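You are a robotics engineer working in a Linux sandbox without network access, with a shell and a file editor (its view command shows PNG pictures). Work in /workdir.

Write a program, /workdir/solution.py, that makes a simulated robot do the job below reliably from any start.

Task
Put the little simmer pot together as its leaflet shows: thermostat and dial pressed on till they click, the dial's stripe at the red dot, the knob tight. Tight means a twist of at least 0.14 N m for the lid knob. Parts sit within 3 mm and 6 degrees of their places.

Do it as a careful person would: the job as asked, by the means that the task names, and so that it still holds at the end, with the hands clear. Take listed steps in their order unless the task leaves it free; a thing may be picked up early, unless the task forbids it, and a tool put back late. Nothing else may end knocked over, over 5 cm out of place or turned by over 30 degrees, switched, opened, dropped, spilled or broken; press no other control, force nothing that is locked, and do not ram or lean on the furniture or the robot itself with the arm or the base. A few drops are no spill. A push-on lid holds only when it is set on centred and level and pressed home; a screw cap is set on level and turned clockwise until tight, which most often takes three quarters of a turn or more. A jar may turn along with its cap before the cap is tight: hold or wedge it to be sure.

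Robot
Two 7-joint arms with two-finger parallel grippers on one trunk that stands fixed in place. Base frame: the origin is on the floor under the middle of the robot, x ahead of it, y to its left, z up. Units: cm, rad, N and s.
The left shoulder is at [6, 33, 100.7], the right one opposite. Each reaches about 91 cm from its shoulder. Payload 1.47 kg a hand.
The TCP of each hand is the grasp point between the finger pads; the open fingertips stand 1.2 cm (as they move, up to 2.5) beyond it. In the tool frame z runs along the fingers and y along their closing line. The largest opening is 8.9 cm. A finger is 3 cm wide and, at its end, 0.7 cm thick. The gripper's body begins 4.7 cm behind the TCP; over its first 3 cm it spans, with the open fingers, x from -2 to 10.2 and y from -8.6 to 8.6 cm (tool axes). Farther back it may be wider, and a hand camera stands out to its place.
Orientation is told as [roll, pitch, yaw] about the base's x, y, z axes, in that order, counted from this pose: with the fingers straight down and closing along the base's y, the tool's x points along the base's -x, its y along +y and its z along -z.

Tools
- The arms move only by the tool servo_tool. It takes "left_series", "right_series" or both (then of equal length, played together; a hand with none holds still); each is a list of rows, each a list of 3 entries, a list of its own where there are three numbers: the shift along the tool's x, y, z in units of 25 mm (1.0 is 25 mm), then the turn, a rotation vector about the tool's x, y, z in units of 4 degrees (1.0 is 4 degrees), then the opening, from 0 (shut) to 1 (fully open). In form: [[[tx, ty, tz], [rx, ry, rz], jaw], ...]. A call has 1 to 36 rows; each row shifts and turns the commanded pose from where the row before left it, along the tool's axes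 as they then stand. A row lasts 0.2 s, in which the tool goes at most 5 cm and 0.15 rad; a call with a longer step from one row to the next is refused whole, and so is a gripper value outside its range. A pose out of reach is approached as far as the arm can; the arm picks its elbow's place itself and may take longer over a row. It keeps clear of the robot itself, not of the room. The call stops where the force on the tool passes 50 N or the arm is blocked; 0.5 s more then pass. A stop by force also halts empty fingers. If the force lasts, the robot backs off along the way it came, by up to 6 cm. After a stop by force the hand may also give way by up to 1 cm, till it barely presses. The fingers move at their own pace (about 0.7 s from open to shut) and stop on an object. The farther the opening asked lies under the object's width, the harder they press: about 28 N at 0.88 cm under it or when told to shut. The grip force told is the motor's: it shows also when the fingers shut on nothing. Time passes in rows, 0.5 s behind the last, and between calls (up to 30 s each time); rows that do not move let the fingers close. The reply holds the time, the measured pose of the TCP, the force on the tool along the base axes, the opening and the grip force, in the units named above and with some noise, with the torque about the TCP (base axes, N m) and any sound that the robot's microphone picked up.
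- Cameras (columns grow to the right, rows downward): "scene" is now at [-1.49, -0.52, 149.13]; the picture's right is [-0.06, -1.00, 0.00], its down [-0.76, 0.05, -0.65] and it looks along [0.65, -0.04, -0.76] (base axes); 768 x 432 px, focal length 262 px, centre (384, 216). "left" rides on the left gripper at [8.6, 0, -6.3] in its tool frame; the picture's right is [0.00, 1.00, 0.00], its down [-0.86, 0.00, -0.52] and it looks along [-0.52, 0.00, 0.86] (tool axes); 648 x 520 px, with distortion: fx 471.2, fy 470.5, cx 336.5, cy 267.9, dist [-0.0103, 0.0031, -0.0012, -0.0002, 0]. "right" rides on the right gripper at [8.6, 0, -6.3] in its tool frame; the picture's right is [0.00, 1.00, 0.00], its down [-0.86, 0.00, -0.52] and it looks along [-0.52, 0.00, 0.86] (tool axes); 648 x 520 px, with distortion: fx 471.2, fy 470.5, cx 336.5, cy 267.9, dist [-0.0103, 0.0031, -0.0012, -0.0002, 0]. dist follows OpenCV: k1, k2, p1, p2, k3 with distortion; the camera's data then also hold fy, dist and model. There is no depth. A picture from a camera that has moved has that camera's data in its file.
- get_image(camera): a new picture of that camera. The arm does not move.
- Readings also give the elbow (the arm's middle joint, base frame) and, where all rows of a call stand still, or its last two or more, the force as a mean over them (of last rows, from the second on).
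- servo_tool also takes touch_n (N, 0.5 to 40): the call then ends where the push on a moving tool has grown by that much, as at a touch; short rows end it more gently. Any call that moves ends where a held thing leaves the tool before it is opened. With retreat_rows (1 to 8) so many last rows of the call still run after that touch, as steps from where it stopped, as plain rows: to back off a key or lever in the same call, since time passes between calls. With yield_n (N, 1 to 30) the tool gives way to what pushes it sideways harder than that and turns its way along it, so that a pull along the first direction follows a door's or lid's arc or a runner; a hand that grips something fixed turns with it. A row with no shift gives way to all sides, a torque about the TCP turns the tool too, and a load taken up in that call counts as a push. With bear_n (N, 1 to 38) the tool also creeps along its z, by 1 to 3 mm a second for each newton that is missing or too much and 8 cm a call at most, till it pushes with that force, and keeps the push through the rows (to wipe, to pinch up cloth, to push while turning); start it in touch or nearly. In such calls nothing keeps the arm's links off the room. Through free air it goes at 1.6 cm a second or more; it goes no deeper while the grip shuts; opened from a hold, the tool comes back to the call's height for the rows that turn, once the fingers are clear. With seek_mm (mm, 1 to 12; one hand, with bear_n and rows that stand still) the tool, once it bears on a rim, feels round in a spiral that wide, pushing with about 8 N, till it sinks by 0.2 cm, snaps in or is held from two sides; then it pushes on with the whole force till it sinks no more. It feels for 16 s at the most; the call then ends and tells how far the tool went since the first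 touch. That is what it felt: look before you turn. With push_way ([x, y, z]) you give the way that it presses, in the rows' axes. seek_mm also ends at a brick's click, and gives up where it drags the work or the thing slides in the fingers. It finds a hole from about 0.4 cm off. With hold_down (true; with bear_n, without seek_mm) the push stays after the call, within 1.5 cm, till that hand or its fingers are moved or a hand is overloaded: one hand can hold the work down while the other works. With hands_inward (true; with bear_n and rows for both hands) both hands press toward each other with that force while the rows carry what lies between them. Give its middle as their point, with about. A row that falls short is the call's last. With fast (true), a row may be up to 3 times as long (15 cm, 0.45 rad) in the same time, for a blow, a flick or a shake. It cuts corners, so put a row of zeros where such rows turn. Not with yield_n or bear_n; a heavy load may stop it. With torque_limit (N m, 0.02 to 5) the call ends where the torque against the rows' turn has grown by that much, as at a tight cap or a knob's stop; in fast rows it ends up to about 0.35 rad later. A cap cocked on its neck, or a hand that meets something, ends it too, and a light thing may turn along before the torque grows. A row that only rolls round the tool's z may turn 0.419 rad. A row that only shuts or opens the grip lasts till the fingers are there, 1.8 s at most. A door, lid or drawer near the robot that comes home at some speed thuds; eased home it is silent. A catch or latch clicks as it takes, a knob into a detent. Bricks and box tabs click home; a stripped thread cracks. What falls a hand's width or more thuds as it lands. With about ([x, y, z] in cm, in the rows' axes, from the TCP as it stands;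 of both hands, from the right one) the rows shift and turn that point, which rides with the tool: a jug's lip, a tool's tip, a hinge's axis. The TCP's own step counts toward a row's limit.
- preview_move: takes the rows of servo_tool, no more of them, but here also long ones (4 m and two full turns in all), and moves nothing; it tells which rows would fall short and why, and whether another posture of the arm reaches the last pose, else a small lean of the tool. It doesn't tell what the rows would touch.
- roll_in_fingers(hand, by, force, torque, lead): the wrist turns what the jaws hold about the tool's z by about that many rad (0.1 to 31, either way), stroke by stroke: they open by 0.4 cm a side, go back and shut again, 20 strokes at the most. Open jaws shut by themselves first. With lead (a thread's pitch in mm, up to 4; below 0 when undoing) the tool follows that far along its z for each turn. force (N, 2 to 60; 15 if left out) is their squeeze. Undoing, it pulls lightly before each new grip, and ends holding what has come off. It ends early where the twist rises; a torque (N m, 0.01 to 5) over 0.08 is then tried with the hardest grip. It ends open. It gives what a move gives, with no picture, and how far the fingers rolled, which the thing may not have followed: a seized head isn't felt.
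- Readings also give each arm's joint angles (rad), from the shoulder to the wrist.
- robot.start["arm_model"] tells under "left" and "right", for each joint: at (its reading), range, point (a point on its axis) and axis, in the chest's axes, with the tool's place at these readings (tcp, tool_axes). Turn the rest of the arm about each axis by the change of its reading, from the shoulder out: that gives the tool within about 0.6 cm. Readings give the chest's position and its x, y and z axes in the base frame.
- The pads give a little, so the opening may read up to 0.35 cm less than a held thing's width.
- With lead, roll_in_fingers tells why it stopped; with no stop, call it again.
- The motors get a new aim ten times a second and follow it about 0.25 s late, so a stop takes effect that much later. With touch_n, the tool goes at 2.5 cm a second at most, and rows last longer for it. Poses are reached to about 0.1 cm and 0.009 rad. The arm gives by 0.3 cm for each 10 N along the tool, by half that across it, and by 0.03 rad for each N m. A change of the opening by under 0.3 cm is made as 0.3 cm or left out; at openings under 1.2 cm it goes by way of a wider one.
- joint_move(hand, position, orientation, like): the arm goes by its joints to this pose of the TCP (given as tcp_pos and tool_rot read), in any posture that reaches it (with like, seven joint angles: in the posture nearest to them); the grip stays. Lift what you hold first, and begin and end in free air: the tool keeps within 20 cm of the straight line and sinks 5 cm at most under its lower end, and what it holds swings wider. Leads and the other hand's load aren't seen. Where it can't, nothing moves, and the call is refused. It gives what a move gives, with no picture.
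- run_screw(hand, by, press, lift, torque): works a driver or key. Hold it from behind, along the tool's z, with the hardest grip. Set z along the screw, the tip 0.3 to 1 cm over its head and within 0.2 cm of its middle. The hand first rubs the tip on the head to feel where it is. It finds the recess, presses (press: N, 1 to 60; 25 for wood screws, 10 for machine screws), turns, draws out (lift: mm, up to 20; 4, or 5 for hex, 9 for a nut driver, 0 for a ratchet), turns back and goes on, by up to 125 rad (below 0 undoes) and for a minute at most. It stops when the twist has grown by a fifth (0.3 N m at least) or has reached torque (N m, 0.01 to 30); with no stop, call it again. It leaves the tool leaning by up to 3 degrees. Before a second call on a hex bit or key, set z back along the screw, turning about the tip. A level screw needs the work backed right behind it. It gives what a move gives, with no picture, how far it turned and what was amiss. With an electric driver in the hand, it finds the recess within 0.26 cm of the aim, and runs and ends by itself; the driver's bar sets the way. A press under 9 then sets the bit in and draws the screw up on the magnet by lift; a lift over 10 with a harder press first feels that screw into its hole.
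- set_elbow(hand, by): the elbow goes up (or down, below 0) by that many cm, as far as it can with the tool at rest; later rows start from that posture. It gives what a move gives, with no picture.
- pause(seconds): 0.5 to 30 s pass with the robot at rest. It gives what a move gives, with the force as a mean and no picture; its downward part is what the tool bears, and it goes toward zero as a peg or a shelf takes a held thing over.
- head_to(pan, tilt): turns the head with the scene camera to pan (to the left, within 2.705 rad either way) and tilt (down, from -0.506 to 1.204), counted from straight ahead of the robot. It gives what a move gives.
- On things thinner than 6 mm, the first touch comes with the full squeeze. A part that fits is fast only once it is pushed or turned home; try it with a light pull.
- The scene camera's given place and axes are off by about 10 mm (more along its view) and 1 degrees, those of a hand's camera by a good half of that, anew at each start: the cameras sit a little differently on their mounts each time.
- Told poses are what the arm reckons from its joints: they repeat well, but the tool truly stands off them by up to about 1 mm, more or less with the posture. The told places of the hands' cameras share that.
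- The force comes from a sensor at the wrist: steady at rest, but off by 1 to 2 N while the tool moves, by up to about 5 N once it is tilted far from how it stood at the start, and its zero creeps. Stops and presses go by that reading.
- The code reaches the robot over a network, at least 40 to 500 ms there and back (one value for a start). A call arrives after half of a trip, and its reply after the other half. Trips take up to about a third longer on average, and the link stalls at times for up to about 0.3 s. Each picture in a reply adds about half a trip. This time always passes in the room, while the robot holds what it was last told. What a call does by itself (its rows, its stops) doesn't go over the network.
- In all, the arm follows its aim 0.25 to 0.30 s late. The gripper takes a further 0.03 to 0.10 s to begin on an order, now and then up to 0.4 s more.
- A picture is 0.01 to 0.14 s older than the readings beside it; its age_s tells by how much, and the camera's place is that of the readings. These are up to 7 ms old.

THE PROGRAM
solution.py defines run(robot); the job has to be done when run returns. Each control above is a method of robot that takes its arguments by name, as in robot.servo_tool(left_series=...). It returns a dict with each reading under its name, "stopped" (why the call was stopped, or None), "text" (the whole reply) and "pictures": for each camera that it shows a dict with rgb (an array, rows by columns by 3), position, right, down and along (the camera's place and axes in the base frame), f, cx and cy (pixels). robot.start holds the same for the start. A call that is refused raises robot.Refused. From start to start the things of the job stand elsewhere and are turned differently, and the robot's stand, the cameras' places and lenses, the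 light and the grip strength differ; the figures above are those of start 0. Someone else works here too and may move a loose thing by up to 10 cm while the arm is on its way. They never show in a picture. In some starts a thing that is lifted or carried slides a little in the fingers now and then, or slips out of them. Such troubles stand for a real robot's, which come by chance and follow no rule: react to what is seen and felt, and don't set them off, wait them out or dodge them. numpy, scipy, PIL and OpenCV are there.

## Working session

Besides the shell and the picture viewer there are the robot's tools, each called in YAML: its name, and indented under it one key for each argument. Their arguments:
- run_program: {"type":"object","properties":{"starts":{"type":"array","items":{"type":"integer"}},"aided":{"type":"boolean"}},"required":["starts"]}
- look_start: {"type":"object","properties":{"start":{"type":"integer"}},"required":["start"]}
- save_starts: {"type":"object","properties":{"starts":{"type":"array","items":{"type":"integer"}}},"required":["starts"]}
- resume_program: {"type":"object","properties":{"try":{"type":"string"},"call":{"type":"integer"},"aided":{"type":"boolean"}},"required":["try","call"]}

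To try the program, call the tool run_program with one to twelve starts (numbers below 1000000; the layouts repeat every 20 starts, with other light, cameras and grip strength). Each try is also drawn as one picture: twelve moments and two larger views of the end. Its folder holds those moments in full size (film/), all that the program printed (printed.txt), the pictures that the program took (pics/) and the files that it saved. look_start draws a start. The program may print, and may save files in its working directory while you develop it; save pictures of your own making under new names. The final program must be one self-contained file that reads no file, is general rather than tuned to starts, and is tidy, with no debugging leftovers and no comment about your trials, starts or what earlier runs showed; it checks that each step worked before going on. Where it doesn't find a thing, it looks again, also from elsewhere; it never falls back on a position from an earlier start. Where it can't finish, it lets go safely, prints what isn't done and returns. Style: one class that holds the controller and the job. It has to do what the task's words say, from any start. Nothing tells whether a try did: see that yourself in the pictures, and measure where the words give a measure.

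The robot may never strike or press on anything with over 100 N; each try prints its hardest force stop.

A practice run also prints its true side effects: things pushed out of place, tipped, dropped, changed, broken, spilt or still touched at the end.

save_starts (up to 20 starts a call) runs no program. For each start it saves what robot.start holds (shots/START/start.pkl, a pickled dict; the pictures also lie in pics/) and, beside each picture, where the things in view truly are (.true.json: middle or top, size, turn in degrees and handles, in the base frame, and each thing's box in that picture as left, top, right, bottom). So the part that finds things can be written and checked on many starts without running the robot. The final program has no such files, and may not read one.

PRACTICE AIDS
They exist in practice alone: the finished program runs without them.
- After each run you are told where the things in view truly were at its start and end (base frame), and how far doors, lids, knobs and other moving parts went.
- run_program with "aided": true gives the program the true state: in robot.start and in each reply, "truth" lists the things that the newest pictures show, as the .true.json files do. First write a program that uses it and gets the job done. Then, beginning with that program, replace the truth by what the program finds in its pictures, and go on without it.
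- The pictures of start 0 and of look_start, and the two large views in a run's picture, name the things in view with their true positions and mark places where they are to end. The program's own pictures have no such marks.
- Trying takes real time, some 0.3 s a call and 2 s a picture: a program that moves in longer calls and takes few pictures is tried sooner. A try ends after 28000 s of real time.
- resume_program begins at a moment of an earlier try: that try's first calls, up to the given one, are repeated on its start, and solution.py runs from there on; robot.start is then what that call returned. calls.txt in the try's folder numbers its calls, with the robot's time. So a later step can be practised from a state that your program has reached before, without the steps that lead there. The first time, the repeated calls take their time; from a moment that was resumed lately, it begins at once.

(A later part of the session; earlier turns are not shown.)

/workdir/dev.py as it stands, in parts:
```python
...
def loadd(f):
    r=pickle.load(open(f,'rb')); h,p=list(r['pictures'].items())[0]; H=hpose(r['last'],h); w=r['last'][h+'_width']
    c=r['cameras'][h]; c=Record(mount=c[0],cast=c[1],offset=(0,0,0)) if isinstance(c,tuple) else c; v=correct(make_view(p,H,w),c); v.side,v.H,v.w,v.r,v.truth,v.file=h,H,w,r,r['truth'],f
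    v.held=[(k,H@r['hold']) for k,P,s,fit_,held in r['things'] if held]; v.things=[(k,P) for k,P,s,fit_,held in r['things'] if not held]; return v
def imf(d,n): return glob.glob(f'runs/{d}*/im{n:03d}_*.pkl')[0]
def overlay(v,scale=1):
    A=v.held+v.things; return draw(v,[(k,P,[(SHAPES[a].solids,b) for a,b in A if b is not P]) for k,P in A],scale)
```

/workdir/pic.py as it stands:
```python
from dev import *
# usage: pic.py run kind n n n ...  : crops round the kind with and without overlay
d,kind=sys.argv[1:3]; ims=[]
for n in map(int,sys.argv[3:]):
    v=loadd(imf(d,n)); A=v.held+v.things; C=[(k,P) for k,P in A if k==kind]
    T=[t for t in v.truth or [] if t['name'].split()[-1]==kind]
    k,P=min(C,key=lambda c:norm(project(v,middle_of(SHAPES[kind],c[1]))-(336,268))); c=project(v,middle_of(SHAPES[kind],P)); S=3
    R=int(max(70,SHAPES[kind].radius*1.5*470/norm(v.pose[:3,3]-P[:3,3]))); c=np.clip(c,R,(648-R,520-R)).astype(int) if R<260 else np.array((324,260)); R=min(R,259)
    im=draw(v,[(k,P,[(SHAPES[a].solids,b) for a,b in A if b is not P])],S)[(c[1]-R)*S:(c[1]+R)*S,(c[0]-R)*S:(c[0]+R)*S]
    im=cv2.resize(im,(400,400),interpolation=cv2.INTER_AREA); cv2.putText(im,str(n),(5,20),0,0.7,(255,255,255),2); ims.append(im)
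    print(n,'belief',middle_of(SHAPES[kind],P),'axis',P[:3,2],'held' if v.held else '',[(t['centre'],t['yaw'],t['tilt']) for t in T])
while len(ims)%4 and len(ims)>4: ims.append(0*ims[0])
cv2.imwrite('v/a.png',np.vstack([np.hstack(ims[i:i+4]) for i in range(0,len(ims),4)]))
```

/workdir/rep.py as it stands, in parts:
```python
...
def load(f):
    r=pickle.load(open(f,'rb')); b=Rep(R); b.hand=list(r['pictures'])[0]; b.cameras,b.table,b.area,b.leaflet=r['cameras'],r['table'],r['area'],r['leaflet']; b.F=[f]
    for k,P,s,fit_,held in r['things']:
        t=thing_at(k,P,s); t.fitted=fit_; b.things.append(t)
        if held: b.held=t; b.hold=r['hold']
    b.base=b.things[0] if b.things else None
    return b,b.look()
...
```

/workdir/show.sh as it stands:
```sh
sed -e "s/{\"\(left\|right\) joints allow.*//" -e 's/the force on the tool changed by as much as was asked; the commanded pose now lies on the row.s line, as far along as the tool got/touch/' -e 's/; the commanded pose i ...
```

```bash
cd /workdir && for s in 62 66 67 69; do echo "== $s"; sh show.sh runs/018_start$s 170 | tail -n +3 | grep -v "^ *$\|lowered" | sed 's/ err.*//' | cut -c1-150; done
```

```text
== 62
28 EXP upset dial side
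28 plan dial None 4.4s
28 EXP moved False
31 EXP truth [[38.7 -28.7 74.9] 47.0 0]
34 plan dial right cost 2.6 at [38.61 -28.89] s0.54 yaw 2.73>-0.23 tilt .00>0.00
36 plan dial right cost 2.4 at [38.63 -28.81] s0.66 yaw 2.13>-0.23 tilt .00>0.00
the dial is not in the fingers as it should be
49 plan dial right cost 3.0 at [44.75 -30.56] s0.55 yaw -1.22>2.65 tilt .00>0.00
51 plan dial right cost 3.3 at [44.82 -30.58] s0.60 yaw -1.19>2.65 tilt .00>0.00
59 im 20 hold dial .60 w 2.75 [.02 .09 .01 -.47 .97 -1.99]
61 EXP in hand dial [-.04 .05 -2.93 .1 1.28 28.39]
67 EXP after dial [[44.9 -30.5 74.9] 53.0 0]
67 EXP upset thermostat top
67 plan thermostat right cost 5.4 at [37.18 8.31] s0.61 yaw .00>3.14 tilt .30>1.02
69 plan thermostat left cost 5.6 at [39.51 8.4 ] s0.68 yaw -3.11>3.14 tilt .30>1.02
74 plan thermostat left cost 5.2 at [39.32 8.44] s0.76 yaw -3.12>3.14 tilt .30>1.02
82 im 23 hold thermostat .56 w 2.0 [.19 .02 -.11 1.5 .29 -.4 ]
89 EXP moved True
92 EXP truth [[36.9 -7.4 75.3] -179.0 180]
92 stage thermostat [3.14 . ] [36.84 -7.26] s0.86
92 plan thermostat left cost 4.1 at [36.84 -7.26] s0.86 yaw 1.61>1.57 tilt .85>0.42
94 plan thermostat left cost 4.1 at [36.78 -7.43] s0.88 yaw 1.69>1.57 tilt .85>0.42
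102 im 26 hold thermostat .57 w 2.0 [-.03 .05 -.05 3.26 .54 -2.8 ]
110 staged True [[38.0 28.4 75.0] -179.0 90]
110 stage thermostat [1.57 . ] [37.4 27.51] s0.88
110 plan thermostat left cost 4.9 at [37.4 27.51] s0.88 yaw -1.57>-1.57 tilt .45>0.82
112 plan thermostat left cost 4.5 at [37.91 27.08] s0.79 yaw -1.57>-1.57 tilt .45>0.82
120 im 28 hold thermostat .64 w 1.96 [-.11 .04 .11 1.24 -.57 -.23]
128 staged True [[37.2 28.0 75.3] -147.0 0]
128 plan thermostat left cost 2.5 at [37.4 28.8] s0.79 yaw -1.57>-2.07 tilt .00>0.00
130 plan thermostat left cost 2.5 at [37.19 27.98] s0.74 yaw -1.60>-2.07 tilt .00>0.00
138 im 30 hold thermostat .73 w 1.96 [-.03 .05 .03 -.42 .88 -2.16]
140 EXP in hand thermostat [-.14 .04 -3.29 1.35 .03 178.02]
146 EXP after thermostat [[37.2 27.9 75.3] -145.0 0]
146 EXP upset knob drop
146 plan knob right cost 3.2 at [38.1 -20.84] s0.80 yaw 1.44>2.86 tilt .00>0.70
150 plan knob right cost 2.7 at [38.24 -20.87] s0.71 yaw 2.00>-2.75 tilt .00>0.70
158 im 32 hold knob .64 w 3.17 [.06 .05 .02 -.05 .01 2.84]
161 servo_tool STOP stopped in row 6 right hand: the arm was blocked forearm on something outside; the commanded pose is now t [38.15 -21.43 89.13 -.5
161 EXP upset failed stopped in row 6 right hand: the arm was blocked forearm on something outside
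169 plan knob right cost 1.8 at [38.32 -20.9 ] s0.75 yaw -1.12>-1.01 tilt .00>0.00
171 plan knob right cost 1.8 at [38.44 -20.9 ] s0.70 yaw -1.11>-1.01 tilt .00>0.00
179 im 35 hold knob .70 w 3.17 [.03 .08 .04 -.04 .11 .02]
181 EXP in hand knob [.01 .07 -3.5 .22 .06 74.92]
187 EXP after knob [[38.4 -20.9 75.3] -103.0 0]
== 66
28 EXP upset knob top
28 plan knob None 2.0s
28 EXP moved False
28 plan knob None 1.6s
28 EXP moved False
31 EXP truth [[46.4 -30.6 75.3] 159.0 0]
34 plan knob right cost 3.0 at [46.52 -30.54] s0.61 yaw -2.29>-2.27 tilt .30>0.30
36 plan knob right cost 3.0 at [46.52 -30.57] s0.57 yaw -2.24>-2.27 tilt .30>0.30
44 im 17 hold knob .54 w 3.08 [.01 .18 .01 .88 .62 2.13]
46 EXP in hand knob [.72 .13 -3.86 -19.01 -9.4 135.69]
52 EXP after knob [[46.4 -30.6 75.3] 156.0 0]
52 EXP upset spacer side
52 plan spacer None 4.6s
52 EXP moved False
55 EXP truth [[47.4 21.3 74.9] -52.0 0 [52.0 21.2 74.9] -33.0 0 [56.8 15.9 74.9] 90.0 0]
55 EXP have [[52.16 21.04] np.float640.9 0 0 [47.59 21.14] np.float640.9 0 0 [56.89 15.96] np.float640.8 0 0]
56 EXP after spacer [[47.4 21.3 74.9] -52.0 0 [52.0 21.2 74.9] -33.0 0 [56.8 15.9 74.9] 90.0 0]
56 EXP upset shell drop
56 plan shell left cost 2.3 at [72.33 20.31] s0.79 yaw -2.16>-2.16 tilt .00>0.00
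59 plan shell left cost 1.7 at [72.3 20.4] s0.55 yaw -2.16>-2.16 tilt .00>0.00
67 im 20 hold shell .55 w .43 [.16 -.04 -.04 .11 .04 1.54]
71 servo_tool [66.81 24.22 93.71 .25 .13 -125.42] F [.1 -.1 .6] w 2.39 HEARD thud
75 EXP truth [[68.8 23.4 79.1] -11.0 0]
77 plan shell left cost 1.6 at [68.9 23.38] s0.68 yaw 2.17>0.88 tilt .00>0.00
79 plan shell left cost 1.6 at [68.89 23.34] s0.56 yaw 2.16>0.88 tilt .00>0.00
87 im 24 hold shell .59 w .43 [.17 .13 -.03 .03 .28 -.86]
89 EXP in hand shell [-.03 -6.72 -10.54 .33 .24 43.96]
95 EXP after shell [[69.0 23.3 79.1] -10.0 0]
== 67
28 EXP upset handle side
28 plan handle None 1.0s
28 EXP moved False
31 EXP truth [[32.0 -12.3 75.0] -98.0 0 [32.6 9.3 75.0] 2.0 0]
31 EXP have [[32.9 9.55] np.float640.78 0 0 [31.98 -12.04] np.float640.77 0 0]
32 EXP after handle [[32.0 -12.3 75.0] -98.0 0 [32.6 9.3 75.0] 2.0 0]
32 EXP upset thermostat drop
32 plan thermostat left cost .7 at [39.45 13.56] s0.57 yaw 1.28>1.28 tilt .00>0.00
34 plan thermostat left cost 1.0 at [38.34 11.36] s0.72 yaw 1.27>-1.86 tilt .00>0.00
42 im 16 hold thermostat .51 w 1.99 [-.04 .1 .02 -1. .58 -.46]
45 servo_tool STOP stopped in row 30 left hand: the arm was blocked [39.06 12.06 87.37 1.05 -1.93 -82.89] F [1. .9 -.3] w 1.99 HEARD None
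45 EXP upset failed stopped in row 30 left hand: the arm was blocked
47 servo_tool STOP stopped in row 1 left hand: the arm was blocked [39.07 12.16 87.65 .97 -2.03 -82.94] F [-.2 -.3 -.2] w 1.99 HEARD None
Traceback most recent call last:
 File "solution.py" line 1787 in run
 try: d.upsetkindhow
 ~~~~~~~^^^^^^^^^^
 File "solution.py" line 1750 in upset
 s.glideway.target@invs.hold; s.set_jaws.width+2; s.recover
 ~~~~~~~^^^^^^^^^^^^^^^^^^^^^^^^
 File "solution.py" line 867 in glide
 raise Setbackstopped
<run_path>.Setback: stopped in row 30 left hand: the arm was blocked
During handling of the above exception another exception occurred:
Traceback most recent call last:
 File "solution.py" line 1788 in run
 except Setback as x: d.logEXP upset failedx; d.recover
 ~~~~~~~~~^^
 File "solution.py" line 1615 in recover
 self.put_away
 ~~~~~~~~~~~~~^^
 File "solution.py" line 1627 in put_away
 self.set_downthing.pose if on_table else mintargets key=lambda each: self.effortway each
 ~~~~~~~~~~~~~^^^^^^^^^^^^^^^^^^^^^^^^^^^^^^^^^^^^^^^^^^^^^^^^^^^^^^^^^^^^^^^^^^^^^^^^^^^^^^^^^^^
 File "solution.py" line 1325 in set_down
 self.carrytarget
 ~~~~~~~~~~^^^^^^^^
 File "solution.py" line 1273 in carry
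 self.travelself.abovetarget @ invself.hold self.held.part target
 ~~~~~~~~~~~^^^^^^^^^^^^^^^^^^^^^^^^^^^^^^^^^^^^^^^^^^^^^^^^^^^^^^^^^^^^^
 File "solution.py" line 917 in travel
 self.rise
 ~~~~~~~~~^^
 File "solution.py" line 910 in rise
 self.glideshiftedpose z=z - pose[2 3] 2.0
 ~~~~~~~~~~^^^^^^^^^^^^^^^^^^^^^^^^^^^^^^^^^^^^^^
 File "solution.py" line 867 in glide
 raise Setbackstopped
<run_path>.Setback: stopped in row 1 left hand: the arm was blocked
== 69
28 EXP upset knob side
28 plan knob None 10.9s
28 EXP moved False
31 EXP truth [[43.6 -33.7 75.3] 25.0 0]
34 plan knob right cost 2.5 at [43.66 -33.65] s0.61 yaw -2.19>-2.34 tilt .15>0.15
36 plan knob right cost 2.5 at [43.61 -33.66] s0.65 yaw -2.41>-2.60 tilt .15>0.15
44 im 17 hold knob .67 w 3.13 [.08 -.02 -.06 .17 .74 -.8 ]
46 EXP in hand knob [.33 .06 -3.76 -10.08 -3.35 148.78]
52 EXP after knob [[43.6 -33.6 75.3] 27.0 0]
52 EXP upset dial top
52 plan dial right cost 5.2 at [36.64 -29.29] s0.61 yaw 1.38>-0.00 tilt .75>0.57
54 plan dial right cost 4.8 at [36.61 -29.26] s0.59 yaw 1.38>-0.00 tilt .75>0.57
62 im 19 hold dial .44 w 2.81 [-.02 -.04 -. -2.32 .86 2.21]
65 joint_move STOP stopped right hand: the held thing left the tool [36.84 -28.36 90.63 -29.53 35.89 74.91] F [.6 .1 -.5] w .0 HEARD None
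65 EXP upset failed stopped right hand: the held thing left the tool
68 stage dial [3.14 . ] [45.7 -27.83] s0.78
68 plan dial right cost 4.8 at [45.7 -27.83] s0.78 yaw -.58>-1.57 tilt .45>0.82
70 plan dial right cost 4.9 at [45.4 -28.02] s0.71 yaw -.71>-1.57 tilt .45>0.82
78 im 22 hold dial .51 w 2.81 [-.13 .02 .06 .26 -.05 1.07]
86 staged True [[38.2 -4.7 75.4] 178.0 89]
86 stage dial [1.57 . ] [38.12 -4.86] s0.71
86 plan dial right cost 4.2 at [38.12 -4.86] s0.71 yaw -1.57>-1.57 tilt .45>0.82
88 plan dial right cost 4.3 at [38.17 -5.57] s0.56 yaw -1.58>-1.57 tilt .45>0.82
95 im 24 hold dial .50 w 2.81 [-.13 -.02 .04 -.04 1.85 2.11]
103 staged True [[38.2 -4.3 74.9] 145.0 0]
103 plan dial right cost 2.1 at [38.12 -3.96] s0.56 yaw -1.83>-0.22 tilt .00>0.00
105 plan dial right cost 2.2 at [38.2 -4.21] s0.70 yaw -2.42>-0.22 tilt .00>0.00
113 im 26 hold dial .52 w 2.75 [.02 .07 -. -.36 .17 -1.7 ]
115 EXP in hand dial [. .03 -2.93 -.67 -.61 -166.79]
121 EXP after dial [[38.3 -4.2 74.9] 147.0 0]
121 EXP upset lid drop
121 plan lid right cost 2.0 at [68.91 -37.11] s0.80 yaw -1.23>-1.23 tilt .15>0.15 .4s
123 plan lid right cost 1.8 at [68.92 -37.29] s0.78 yaw -1.12>-1.23 tilt .15>0.15
131 im 28 hold lid .80 w 2.16 [.07 . -.09 .03 .02 1.14]
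140 EXP truth [[69.0 -37.0 76.4] 165.0 0]
142 plan lid right cost 2.9 at [69.03 -37.02] s0.84 yaw 2.43>-2.84 tilt .15>0.15
144 plan lid right cost 2.7 at [69.02 -37.09] s0.80 yaw 2.26>-2.84 tilt .15>0.15
152 im 32 hold lid .87 w 2.16 [.11 .09 -.07 -.63 .17 3.06]
154 EXP in hand lid [.68 .03 -5.34 8.31 -5.09 -117.01]
160 EXP after lid [[69.1 -37.1 76.4] 161.0 0]
```

```bash
cd /workdir && sh show.sh runs/018_start41 200 | awk '/host (shell|crock|lid)|inspect (shell|crock|lid|handle)/ && $1<570 || ($1>530 && $1<566)' | cut -c1-200; sh show.sh runs/018_start41 200 | awk '$1>60 && $1<100 || /^the/' | head -20
```

```text
286 im 50 inspect shell OK .68 [-.02 -.01 -.07] [-.3 .07 -.01] err [.06 -.15 .08] .4
301 im 53 host shell .67 [.03 -.09 -.11 . . -.01] err [.14 -.12 .04] .4
310 im 54 host shell .89 [-.04 -.06 .03 . . .53] err [.1 -.06 .07] .9
310 im 54 inspect handle OK .76 [.03 -.11 .04] [-.08 1.53 -.38] err [.07 -.03 .21] .5
326 im 57 host shell .55 [-.08 .23 -. . . -.35] err [-.13 -.14 .07] .6
337 im 58 host shell .55 [.26 .14 .03 . . .54] err [-.17 -.09 .1 ] 2.1
337 im 58 inspect handle OK .79 [-.05 -.03 -.07] [.91 -1.12 -.6 ] err [.1 .02 .13] 1.5
352 im 61 host shell .59 [.24 -.12 -. . . -.68] err [-.06 .15 .09] 1.4
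359 im 62 host shell .0 [. . . . . -.] err [-.06 .15 .09] 1.4
359 im 62 inspect crock OK .79 [-.04 -.1 -.11] [-.17 -.27 -.29] err [-.11 .05 -.02] .0
374 im 65 host crock .60 [.02 -.08 -.12 . . -. ] err [-.05 -.01 -.03] .0
383 im 66 host crock .84 [.03 -.06 .03 . . -. ] err [.01 -.05 . ] .0
383 im 66 inspect lid OK .97 [.05 .07 -.04] [-.31 .02 . ] err [-.04 -.09 -.04] .0
398 im 69 host lid .91 [. .11 -.1 . . -. ] err [-.14 -.06 -.1 ] .0
407 im 70 host lid .96 [.1 -.13 .12 . . -. ] err [.01 .01 .02] .0
421 im 71 host lid .96 [-.02 -.02 .09 . . -. ] err [.02 -.01 .12] .0
537 im 72 host shell .95 [-.36 -.12 .03 . . -.17] err [.06 -.2 .12] 1.3
537 im 72 inspect crock BAD .83 [.29 .19 -.28] [.24 -1.1 -.99] err [.07 .07 -.16] .0
538 im 73 host lid .91 [.42 .12 -.2 . . . ] err [.02 .07 -.05] .0
538 plan knob left cost 3.4 at [66.22 1.27] s0.68 yaw 2.62>2.62 tilt .30>0.30 err [.02 .07 -.07] .0 .2s
547 im 74 hold knob .52 w 3.2 [.01 .03 .07 2.01 -1.91 -6.75] err [-.17 .02 -. ] .0
553 im 75 host shell .0 [. . . . . -.] err [.06 -.2 .12] 1.3
553 im 75 inspect crock OK .43 [-.01 .05 .04] [.32 .01 -1.65] err [.02 -.04 .17] .0
556 im 76 host shell .0 [. . . . . -.] err [.06 -.2 .12] 1.3
556 im 76 inspect crock OK .62 [-.05 .03 -.13] [.46 1.11 -1.15] err [-.08 -.1 -.01] .0
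557 im 77 host lid .93 [-.45 .11 .19 . . . ] err [.01 -.04 .14] .0
557 plan knob left cost 2.9 at [66.01 .86] s0.68 yaw 2.62>2.62 tilt .30>0.30 err [.01 -.04 .12] .0 .2s
565 im 78 hold knob .70 w 3.2 [.01 . .01 .52 -.45 -1.32] err [-.02 -.03 .13] .0
62 servo_tool [56.28 1.2 80.49 .52 .49 -165.01] F [-2.7 -2.2 18.3] w .0 HEARD snap
64 plan shield left cost 3.9 at [75.16 37.98] s0.73 yaw 2.39>1.08 tilt .00>0.00 err [.06 .18 .16] .8 5.5s
70 plan shield left cost 3.3 at [75.18 37.75] s0.77 yaw 2.39>1.08 tilt .00>0.00 err [.08 -.05 .16] 1.0 3.8s
the shield is not in the fingers as it should be
83 plan shield left cost 4.6 at [79.3 42.35] s0.70 yaw 2.63>1.32 tilt .15>0.15 err [-.1 .05 .16] .7 1.1s
85 plan shield left cost 4.6 at [79.38 42.31] s0.83 yaw 2.63>1.32 tilt .30>0.30 err [-.02 .01 .16] .6 2.5s
92 im 22 hold shield .79 w .39 [.03 .06 . .24 .05 -.51] err [-.02 .03 .14] 1.1
97 im 23 hold shield .75 w .37 [.02 -.05 -.15 5.11 -3.78 4.47] err [-. .1 1.14] -.1
97 im 23 host base .71 [.03 -.05 .13 . . .16] err [-.05 .02 .18] .6
the crock is not in the middle of the shell
```

```bash
cd /workdir && for s in 72 74; do echo "== $s"; sh show.sh runs/018_start$s 190 | tail -n +3 | grep -v "^ *$\|lowered\| hold " | sed 's/ err.*//; s/np.float64//g' | cut -c1-150; done
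```

```text
== 72
28 EXP upset thermostat drop
28 plan thermostat left cost 1.1 at [47.22 13.63] s0.63 yaw 1.07>1.07 tilt .00>0.00
30 plan thermostat left cost 1.1 at [47.17 13.69] s0.72 yaw 1.05>1.07 tilt .00>0.00
42 servo_tool [45.69 13.6 86.64 -.93 -.67 59.13] F [.1 . .2] w 4.56 HEARD thud
47 EXP truth [[47.2 13.7 75.0] -123.0 90]
47 stage thermostat [1.57 . ] [46.53 13.99] s0.60
47 plan thermostat None 1.1s
47 plan thermostat left cost 2.0 at [46.53 13.99] s0.60 yaw 1.00>1.05 tilt .00>0.00
49 plan thermostat left cost 1.8 at [46.4 14.11] s0.69 yaw 1.02>1.05 tilt .00>0.00
63 staged True [[38.1 22.4 75.0] -123.0 90]
63 stage thermostat [1.57 . ] [37.22 22.75] s0.69
63 plan thermostat left cost 6.1 at [37.22 22.75] s0.69 yaw 2.62>3.14 tilt .45>0.82
65 plan thermostat left cost 5.5 at [37.4 22.82] s0.72 yaw 2.57>3.14 tilt .30>0.97
81 staged True [[37.7 1.2 75.3] -170.0 180]
81 plan thermostat left cost 2.4 at [38.34 1.1 ] s0.72 yaw 3.14>-3.07 tilt .00>0.00
the thermostat does not lie as it was seen
85 stage thermostat [3.14 . ] [37.75 1.1 ] s0.85
85 plan thermostat left cost 4.2 at [37.75 1.1 ] s0.85 yaw 1.61>1.05 tilt .85>0.42
87 plan thermostat left cost 4.1 at [37.67 1.19] s0.79 yaw 1.65>1.05 tilt .70>0.57
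103 staged True [[38.0 21.5 75.0] 149.0 90]
103 stage thermostat [1.57 . ] [37.69 20.98] s0.79
103 plan thermostat left cost 4.9 at [37.69 20.98] s0.79 yaw 1.05>1.05 tilt .85>0.42
105 plan thermostat left cost 5.0 at [37.27 20.39] s0.69 yaw 1.03>1.05 tilt .85>0.42
119 staged True [[41.2 21.6 75.3] 139.0 0]
119 plan thermostat left cost 2.6 at [41.34 22.1 ] s0.69 yaw 1.31>1.12 tilt .00>0.00
121 plan thermostat left cost 2.5 at [41.17 21.59] s0.66 yaw 1.02>1.12 tilt .00>0.00
131 EXP in hand thermostat [.01 .01 -3.37 -.23 .7 -1.38]
137 EXP after thermostat [[41.3 21.7 75.3] 140.0 0]
137 EXP upset handle drop
137 plan handle left cost 3.1 at [42.47 -13. ] s0.80 yaw 1.33>1.33 tilt .15>0.55
139 plan handle left cost 2.9 at [42.51 -13.01] s0.86 yaw 1.33>1.33 tilt .15>0.55
151 servo_tool [43.06 -10.78 86.22 -21.39 26.04 73.61] F [.2 -.1 .6] w 6.08 HEARD thud
156 EXP truth [[39.0 -43.1 75.0] 174.0 0 [44.7 -18.1 75.0] -140.0 180]
160 EXP have [[38.95 -43.17] 0.79 0 0 [44.62 -18.18] 0.76 0 0]
161 EXP after handle [[39.0 -43.1 75.0] 174.0 0 [44.7 -18.1 75.0] -140.0 180]
161 EXP upset spacer drop
161 plan spacer right cost 2.8 at [41.55 10.92] s0.83 yaw -1.69>-1.69 tilt .00>0.70
163 plan spacer right cost 2.8 at [41.57 11.03] s0.82 yaw -1.74>-1.69 tilt .00>0.70
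175 servo_tool [39.59 11.24 86.18 29.13 -34.11 -90.64] F [-.9 -.2 1.1] w 3.56 HEARD thud
180 EXP truth [[36.3 10.2 74.9] 70.0 0 [38.5 14.8 74.9] 70.0 0 [50.6 7.6 74.7] 29.0 90]
180 EXP have [[51.04 6.71] 0.86 1.5707963267948966 0 [38.56 14.68] 0.82 0 0 [36.32 10.11] 0.82 0 0]
180 stage spacer [1.57 . ] [51.04 6.71] s0.86
180 plan spacer right cost 5.0 at [51.04 6.71] s0.86 yaw -1.07>2.62 tilt .00>1.07
182 plan spacer right cost 6.0 at [50.15 8.37] s0.87 yaw -1.08>-0.52 tilt .45>0.62
198 staged True [[36.3 10.2 74.9] 70.0 0 [38.5 14.8 74.9] 70.0 0 [40.8 -7.7 74.9] -8.0 180]
198 EXP stage True
201 EXP after spacer [[36.3 10.2 74.9] 70.0 0 [38.5 14.8 74.9] 70.0 0 [40.8 -7.7 74.9] -8.0 180]
201 EXP upset shell drop
201 plan shell left cost 1.6 at [58.5 19.39] s0.81 yaw -2.10>-2.10 tilt .00>0.00
205 plan shell left cost 1.0 at [58.51 19.51] s0.68 yaw -2.09>-2.10 tilt .00>0.00
221 EXP truth [[54.9 20.9 79.1] -9.0 0]
223 plan shell left cost 1.5 at [54.9 20.82] s0.67 yaw 1.94>0.60 tilt .00>0.00
225 plan shell left cost 1.5 at [54.92 20.83] s0.65 yaw 1.95>0.60 tilt .00>0.00
235 EXP in hand shell [-.03 -6.78 -10.53 .07 .43 58.55]
241 EXP after shell [[55.1 21.0 79.1] -8.0 0]
== 74
28 EXP upset dial drop
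28 plan dial right cost 3.2 at [43.82 -31.93] s0.69 yaw -1.85>-1.74 tilt .45>0.37
31 plan dial right cost 2.4 at [43.45 -32. ] s0.59 yaw -1.84>-1.74 tilt .30>0.46
48 EXP truth [[36.5 -39.6 74.9] -166.0 0]
54 plan dial right cost 2.6 at [36.51 -39.7 ] s0.62 yaw 2.35>-2.53 tilt .00>0.00
56 plan dial right cost 2.5 at [36.54 -39.62] s0.66 yaw 2.38>-2.53 tilt .00>0.00
66 EXP in hand dial [-.19 -.1 -2.86 -1.7 1.12 -26.6 ]
72 EXP after dial [[36.4 -39.5 74.9] -169.0 0]
72 EXP upset knob drop
72 plan knob right cost 2.6 at [38.92 -42.33] s0.66 yaw 2.19>-2.47 tilt .00>0.70
74 plan knob right cost 2.6 at [38.89 -42.46] s0.75 yaw 2.22>-2.47 tilt .00>0.70
91 EXP truth [[36.4 -39.2 77.2] -19.0 0]
99 plan knob right cost 1.8 at [35. -39.77] s0.59 yaw -2.37>-2.27 tilt .00>0.00
the knob does not lie as it was seen
111 plan knob right cost 1.9 at [34.97 -39.75] s0.59 yaw -2.37>-2.27 tilt .00>0.00
the knob does not lie as it was seen
123 plan knob right cost 1.8 at [34.99 -39.74] s0.58 yaw -2.63>-2.53 tilt .00>0.00
the knob does not lie as it was seen
143 plan knob right cost 1.8 at [34.98 -39.76] s0.59 yaw -2.37>-2.27 tilt .00>0.00
the knob does not lie as it was seen
155 plan knob right cost 2.0 at [34.99 -39.74] s0.59 yaw -2.11>-2.01 tilt .00>0.00
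the knob does not lie as it was seen
167 plan knob right cost 1.9 at [34.95 -39.75] s0.58 yaw -2.38>-2.27 tilt .00>0.00
the knob does not lie as it was seen
175 stage knob [1.22 . ] [26.45 -28.63] s0.56
175 plan knob right cost 4.8 at [26.45 -28.63] s0.56 yaw -1.54>-1.57 tilt .70>0.22
the knob does not lie as it was seen
181 plan knob right cost 1.9 at [36.98 -39.85] s0.50 yaw -1.57>-1.48 tilt .00>0.00
the knob does not lie as it was seen
185 EXP restore failed too many setbacks
186 EXP after knob [[36.4 -39.2 77.2] -19.0 0]
186 EXP upset handle drop
186 plan handle right cost 2.4 at [33.68 -22.92] s0.84 yaw -1.19>-1.19 tilt .45>0.25
188 EXP upset failed the handle does not lie as it was seen
190 EXP have [[38.62 -48.43] 0.85 0 0 [33.7 -22.86] 0.83 0 0]
191 EXP after handle [[33.3 -22.8 75.0] 111.0 0 [38.3 -48.9 75.0] 78.0 0]
191 EXP upset thermostat drop
191 plan thermostat left cost 1.3 at [38.08 14.71] s0.77 yaw 1.52>1.52 tilt .00>0.00
194 plan thermostat left cost .7 at [38.3 14.71] s0.71 yaw 1.52>1.52 tilt .00>0.00
206 servo_tool [38.15 16.3 86.83 -.24 -.39 85.43] F [.1 -.2 -.1] w 4.0 HEARD thud
211 EXP truth [[36.8 9.5 75.0] 161.0 90]
211 stage thermostat [1.57 . ] [36.16 8.04] s0.58
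211 plan thermostat None 1.0s
211 plan thermostat left cost 1.9 at [36.16 8.04] s0.58 yaw 2.84>3.14 tilt .00>0.00
213 plan thermostat right cost 1.7 at [36.46 8.22] s0.71 yaw -.31>-0.52 tilt .00>0.00
216 plan thermostat right cost 1.1 at [36.34 8.22] s0.81 yaw -.33>-0.52 tilt .00>0.00
232 staged True [[33.5 -2.6 75.0] 147.0 90]
232 stage thermostat [1.57 . ] [32.59 -3.74] s0.81
232 plan thermostat right cost 4.8 at [32.59 -3.74] s0.81 yaw -2.09>-1.57 tilt .45>0.82
234 plan thermostat right cost 4.6 at [32.78 -3.52] s0.77 yaw -2.14>-1.57 tilt .45>0.82
250 staged True [[39.2 2.7 75.3] -164.0 0]
250 plan thermostat right cost 2.3 at [39.24 3.38] s0.77 yaw -1.57>-2.01 tilt .00>0.00
252 plan thermostat right cost 2.3 at [39.17 2.76] s0.67 yaw -1.63>-2.01 tilt .00>0.00
261 EXP in hand thermostat [-.01 -. -3.42 .89 -.28 -178.08]
267 EXP after thermostat [[39.2 2.7 75.3] -166.0 0]
```

```bash
cd /workdir && for s in 64; do echo "== $s"; sh show.sh runs/018_start$s 190 | tail -n +3 | grep -v "^ *$\|lowered\| hold " | sed 's/ err.*//; s/np.float64//g' | cut -c1-150 | head -70; done; python3 - <<'E'
import glob,pickle
for f in sorted(glob.glob('/workdir/runs/018_start72/im*.pkl'))[13:24]: print(f[-15:],pickle.load(open(f,'rb'))['call'],end='; ')
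E
```

```text
== 64
28 EXP upset spacer drop
28 plan spacer left cost 2.5 at [33.75 3.65] s0.77 yaw 1.58>1.58 tilt .00>0.70
30 plan spacer left cost 2.5 at [33.51 3.48] s0.73 yaw 1.56>1.58 tilt .00>0.70
42 servo_tool [31.94 3.64 86.42 -31.48 -31.32 86.21] F [-.1 -.1 .4] w 3.56 HEARD thud
47 EXP truth [[59.7 46.1 74.9] -102.0 0 [30.0 -4.2 74.9] 153.0 0]
65 EXP have [[59.86 45.82] 0.81 0 0 [30.03 -4.18] 0.78 0 0 [24.89 -21.43] 0.54 1.5707963267948966 0]
65 stage spacer [1.57 . ] [24.89 -21.43] s0.54
65 plan spacer right cost 5.1 at [24.89 -21.43] s0.54 yaw -1.99>-1.57 tilt .45>0.62
the spacer does not lie as it was seen
78 EXP have [[59.86 45.82] 0.81 0 0 [30.02 -4.24] 0.77 0 0 [24.62 -21.11] 0.52 1.5707963267948966 0]
78 stage spacer [1.57 . ] [24.62 -21.11] s0.52
78 plan spacer right cost 5.3 at [24.62 -21.11] s0.52 yaw -1.97>-1.57 tilt .45>0.62
the spacer does not lie as it was seen
89 EXP have [[59.86 45.82] 0.81 0 0 [30.03 -4.23] 0.77 0 0 [26.05 3.12] 0.62 1.5707963267948966 0]
89 stage spacer [1.57 . ] [26.05 3.12] s0.62
89 plan spacer left cost 5.5 at [26.05 3.12] s0.62 yaw 1.31>1.05 tilt .45>0.62
the spacer does not lie as it was seen
107 EXP have [[59.87 45.87] 0.79 0 0 [30.01 -4.25] 0.75 0 0 [26.04 3.06] 0.63 1.5707963267948966 0]
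107 stage spacer [1.57 . ] [26.04 3.06] s0.63
107 plan spacer left cost 5.2 at [26.04 3.06] s0.63 yaw 1.28>1.05 tilt .45>0.62
the spacer does not lie as it was seen
125 EXP have [[30.01 -4.23] 0.78 0 0 [59.88 45.85] 0.78 0 0 [26.02 3.12] 0.62 1.5707963267948966 0]
125 stage spacer [1.57 . ] [26.02 3.12] s0.62
125 plan spacer left cost 5.3 at [26.02 3.12] s0.62 yaw 1.28>1.57 tilt .60>0.47
the spacer does not lie as it was seen
143 EXP have [[59.83 45.86] 0.8 0 0 [30.05 -4.22] 0.75 0 0 [26.03 3.13] 0.61 1.5707963267948966 0]
143 stage spacer [1.57 . ] [26.03 3.13] s0.61
143 plan spacer left cost 5.7 at [26.03 3.13] s0.61 yaw -1.86>-2.09 tilt .70>0.37
the spacer does not lie as it was seen
161 EXP have [[30. -4.22] 0.78 0 0 [59.87 45.83] 0.79 0 0 [25.95 3.12] 0.61 1.5707963267948966 0]
161 stage spacer [1.57 . ] [25.95 3.12] s0.61
161 plan spacer left cost 5.3 at [25.95 3.12] s0.61 yaw 1.29>1.57 tilt .15>0.92
the spacer does not lie as it was seen
179 EXP have [[30.02 -4.22] 0.77 0 0 [59.86 45.85] 0.79 0 0 [26.02 3.17] 0.61 1.5707963267948966 0]
179 stage spacer [1.57 . ] [26.02 3.17] s0.61
179 plan spacer left cost 5.2 at [26.02 3.17] s0.61 yaw 1.30>1.57 tilt .60>0.47
the spacer does not lie as it was seen
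185 EXP restore failed too many setbacks
186 EXP after spacer [[59.7 46.1 74.9] -102.0 0 [30.0 -4.2 74.9] 153.0 0]
186 EXP upset handle drop
186 plan handle right cost 3.3 at [32.68 -11.9 ] s0.76 yaw -2.57>-1.07 tilt .00>0.70
190 plan handle right cost 2.9 at [32.76 -12.23] s0.82 yaw -2.55>-1.07 tilt .30>0.40
202 servo_tool [33.28 -12.91 87.23 12.63 20.19 -60.74] F [-.9 .4 -.1] w 6.07 HEARD thud
204 servo_tool STOP stopped in row 1 right hand: the arm was blocked forearm on something outside; the commanded pose is now t [32.87 -12.72 88.57 11.
204 EXP upset failed stopped in row 1 right hand: the arm was blocked forearm on something outside
207 EXP have [[35.53 -33.3 ] 0.8 0 0 [43.49 3.93] 0.57 1.5707963267948966 0]
207 stage handle [1.57 . ] [43.49 3.93] s0.57
207 plan handle None 1.1s
207 plan handle None 1.0s
208 staged False [[31.2 -9.1 76.1] 82.0 90 [35.3 -33.3 75.0] -19.0 0]
208 EXP stage False
210 stage handle [1.57 . ] [43.2 2.41] s0.64
210 plan handle None 1.0s
210 plan handle None .9s
211 staged False [[31.2 -9.1 76.1] 82.0 90 [35.3 -33.3 75.0] -19.0 0]
211 EXP stage False
213 stage handle [1.57 . ] [43.13 3.04] s0.56
213 plan handle None .9s
213 plan handle None .9s
214 staged False [[31.2 -9.1 76.1] 82.0 90 [35.3 -33.3 75.0] -19.0 0]
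214 EXP stage False
216 stage handle [1.57 . ] [43.13 3.1 ] s0.56
216 plan handle None .8s
216 plan handle None .8s
217 staged False [[31.2 -9.1 76.1] 82.0 90 [35.3 -33.3 75.0] -19.0 0]
217 EXP stage False
220 EXP after handle [[31.2 -9.1 76.1] 82.0 90 [35.3 -33.3 75.0] -19.0 0]
220 EXP upset dial drop
220 plan dial right cost 3.3 at [35.26 -40.01] s0.71 yaw -2.71>-1.29 tilt .00>0.70
222 plan dial right cost 3.1 at [35.09 -40.02] s0.65 yaw -2.71>-1.29 tilt .00>0.70
/im014_left.pkl 30; /im015_left.pkl 38; /im016_left.pkl 46; /im017_left.pkl 49; /im018_left.pkl 55; /im019_left.pkl 65; /im020_left.pkl 73; /im021_left.pkl 83; /im022_left.pkl 85; /im023_left.pkl 87; /im024_left.pkl 95; 
```

```bash
cd /workdir && python3 - <<'E'
from dev import *
import glob
ims=[]
for f in sorted(glob.glob('runs/018_start64/im*.pkl'))[13:60]:
    r=pickle.load(open(f,'rb')); print(f[-15:-4],r['call'],end='; ')
sel=[16,17,26,27]
ims=[cv2.resize(overlay(loadd(imf('018_start64',n))),None,fx=1,fy=1) for n in sel]
cv2.imwrite('v/a.png',np.vstack([np.hstack(ims[:2]),np.hstack(ims[2:])]))
E
python3 pic.py 018_start72 thermostat 14 15 17 18 19 20 21 22 | cut -c1-160; cp v/a.png v/b.png;  python3 - <<'E'
from dev import *
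sel=[16,17,26,27]
ims=[overlay(loadd(imf('018_start64',n))) for n in sel]
cv2.imwrite('v/a.png',np.vstack([np.hstack(ims[:2]),np.hstack(ims[2:])]))
E
```

```text
/im014_left 30; /im015_left 38; /im016_left 46; /im017_left 49; /im018_left 51; /im019_left 53; /im020_left 55; /im021_left 57; im022_right 61; im023_right 63; im024_right 65; im025_right 67; im026_right 69; im027_right 72; im028_right 76; im029_right 78; im030_right 80; im031_right 82; im032_right 85; im033_right 89; /im034_left 93; /im035_left 95; /im036_left 97; /im037_left 99; /im038_left 101; /im039_left 103; im040_right 107; /im041_left 111; /im042_left 113; /im043_left 115; /im044_left 117; /im045_left 119; /im046_left 121; im047_right 125; /im048_left 129; /im049_left 131; /im050_left 133; /im051_left 135; /im052_left 137; /im053_left 139; im054_right 143; /im055_left 147; /im056_left 149; /im057_left 151; /im058_left 153; /im059_left 155; /im060_left 157; 14 belief [46.08 14.26 74.98] axis [-0.88  0.48  0.  ]  [([46.0, 14.4, 75.0], 151.0, 90)]
15 belief [46.04 14.33 74.98] axis [-0.87  0.5   0.  ] held [([46.0, 14.4, 75.0], 155.0, 90)]
17 belief [47.62 13.29 74.98] axis [ 0.84 -0.54  0.  ]  [([47.2, 13.7, 75.0], -123.0, 90)]
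18 belief [47.51 13.44 74.98] axis [ 0.85 -0.52  0.  ] held [([47.6, 13.5, 75.0], -123.0, 90)]
19 belief [38.34 22.1  74.98] axis [ 0.87 -0.5   0.  ]  [([38.1, 22.4, 75.0], -123.0, 90)]
20 belief [38.48 22.11 74.98] axis [ 0.84 -0.55  0.  ] held [([38.1, 22.3, 75.0], -125.0, 90)]
21 belief [38.34  1.1  75.29] axis [0. 0. 1.]  [([37.7, 1.2, 75.3], -170.0, 180)]
22 belief [37.74  1.21 75.29] axis [ 0.  0. -1.]  [([37.7, 1.2, 75.3], -170.0, 180)]
```

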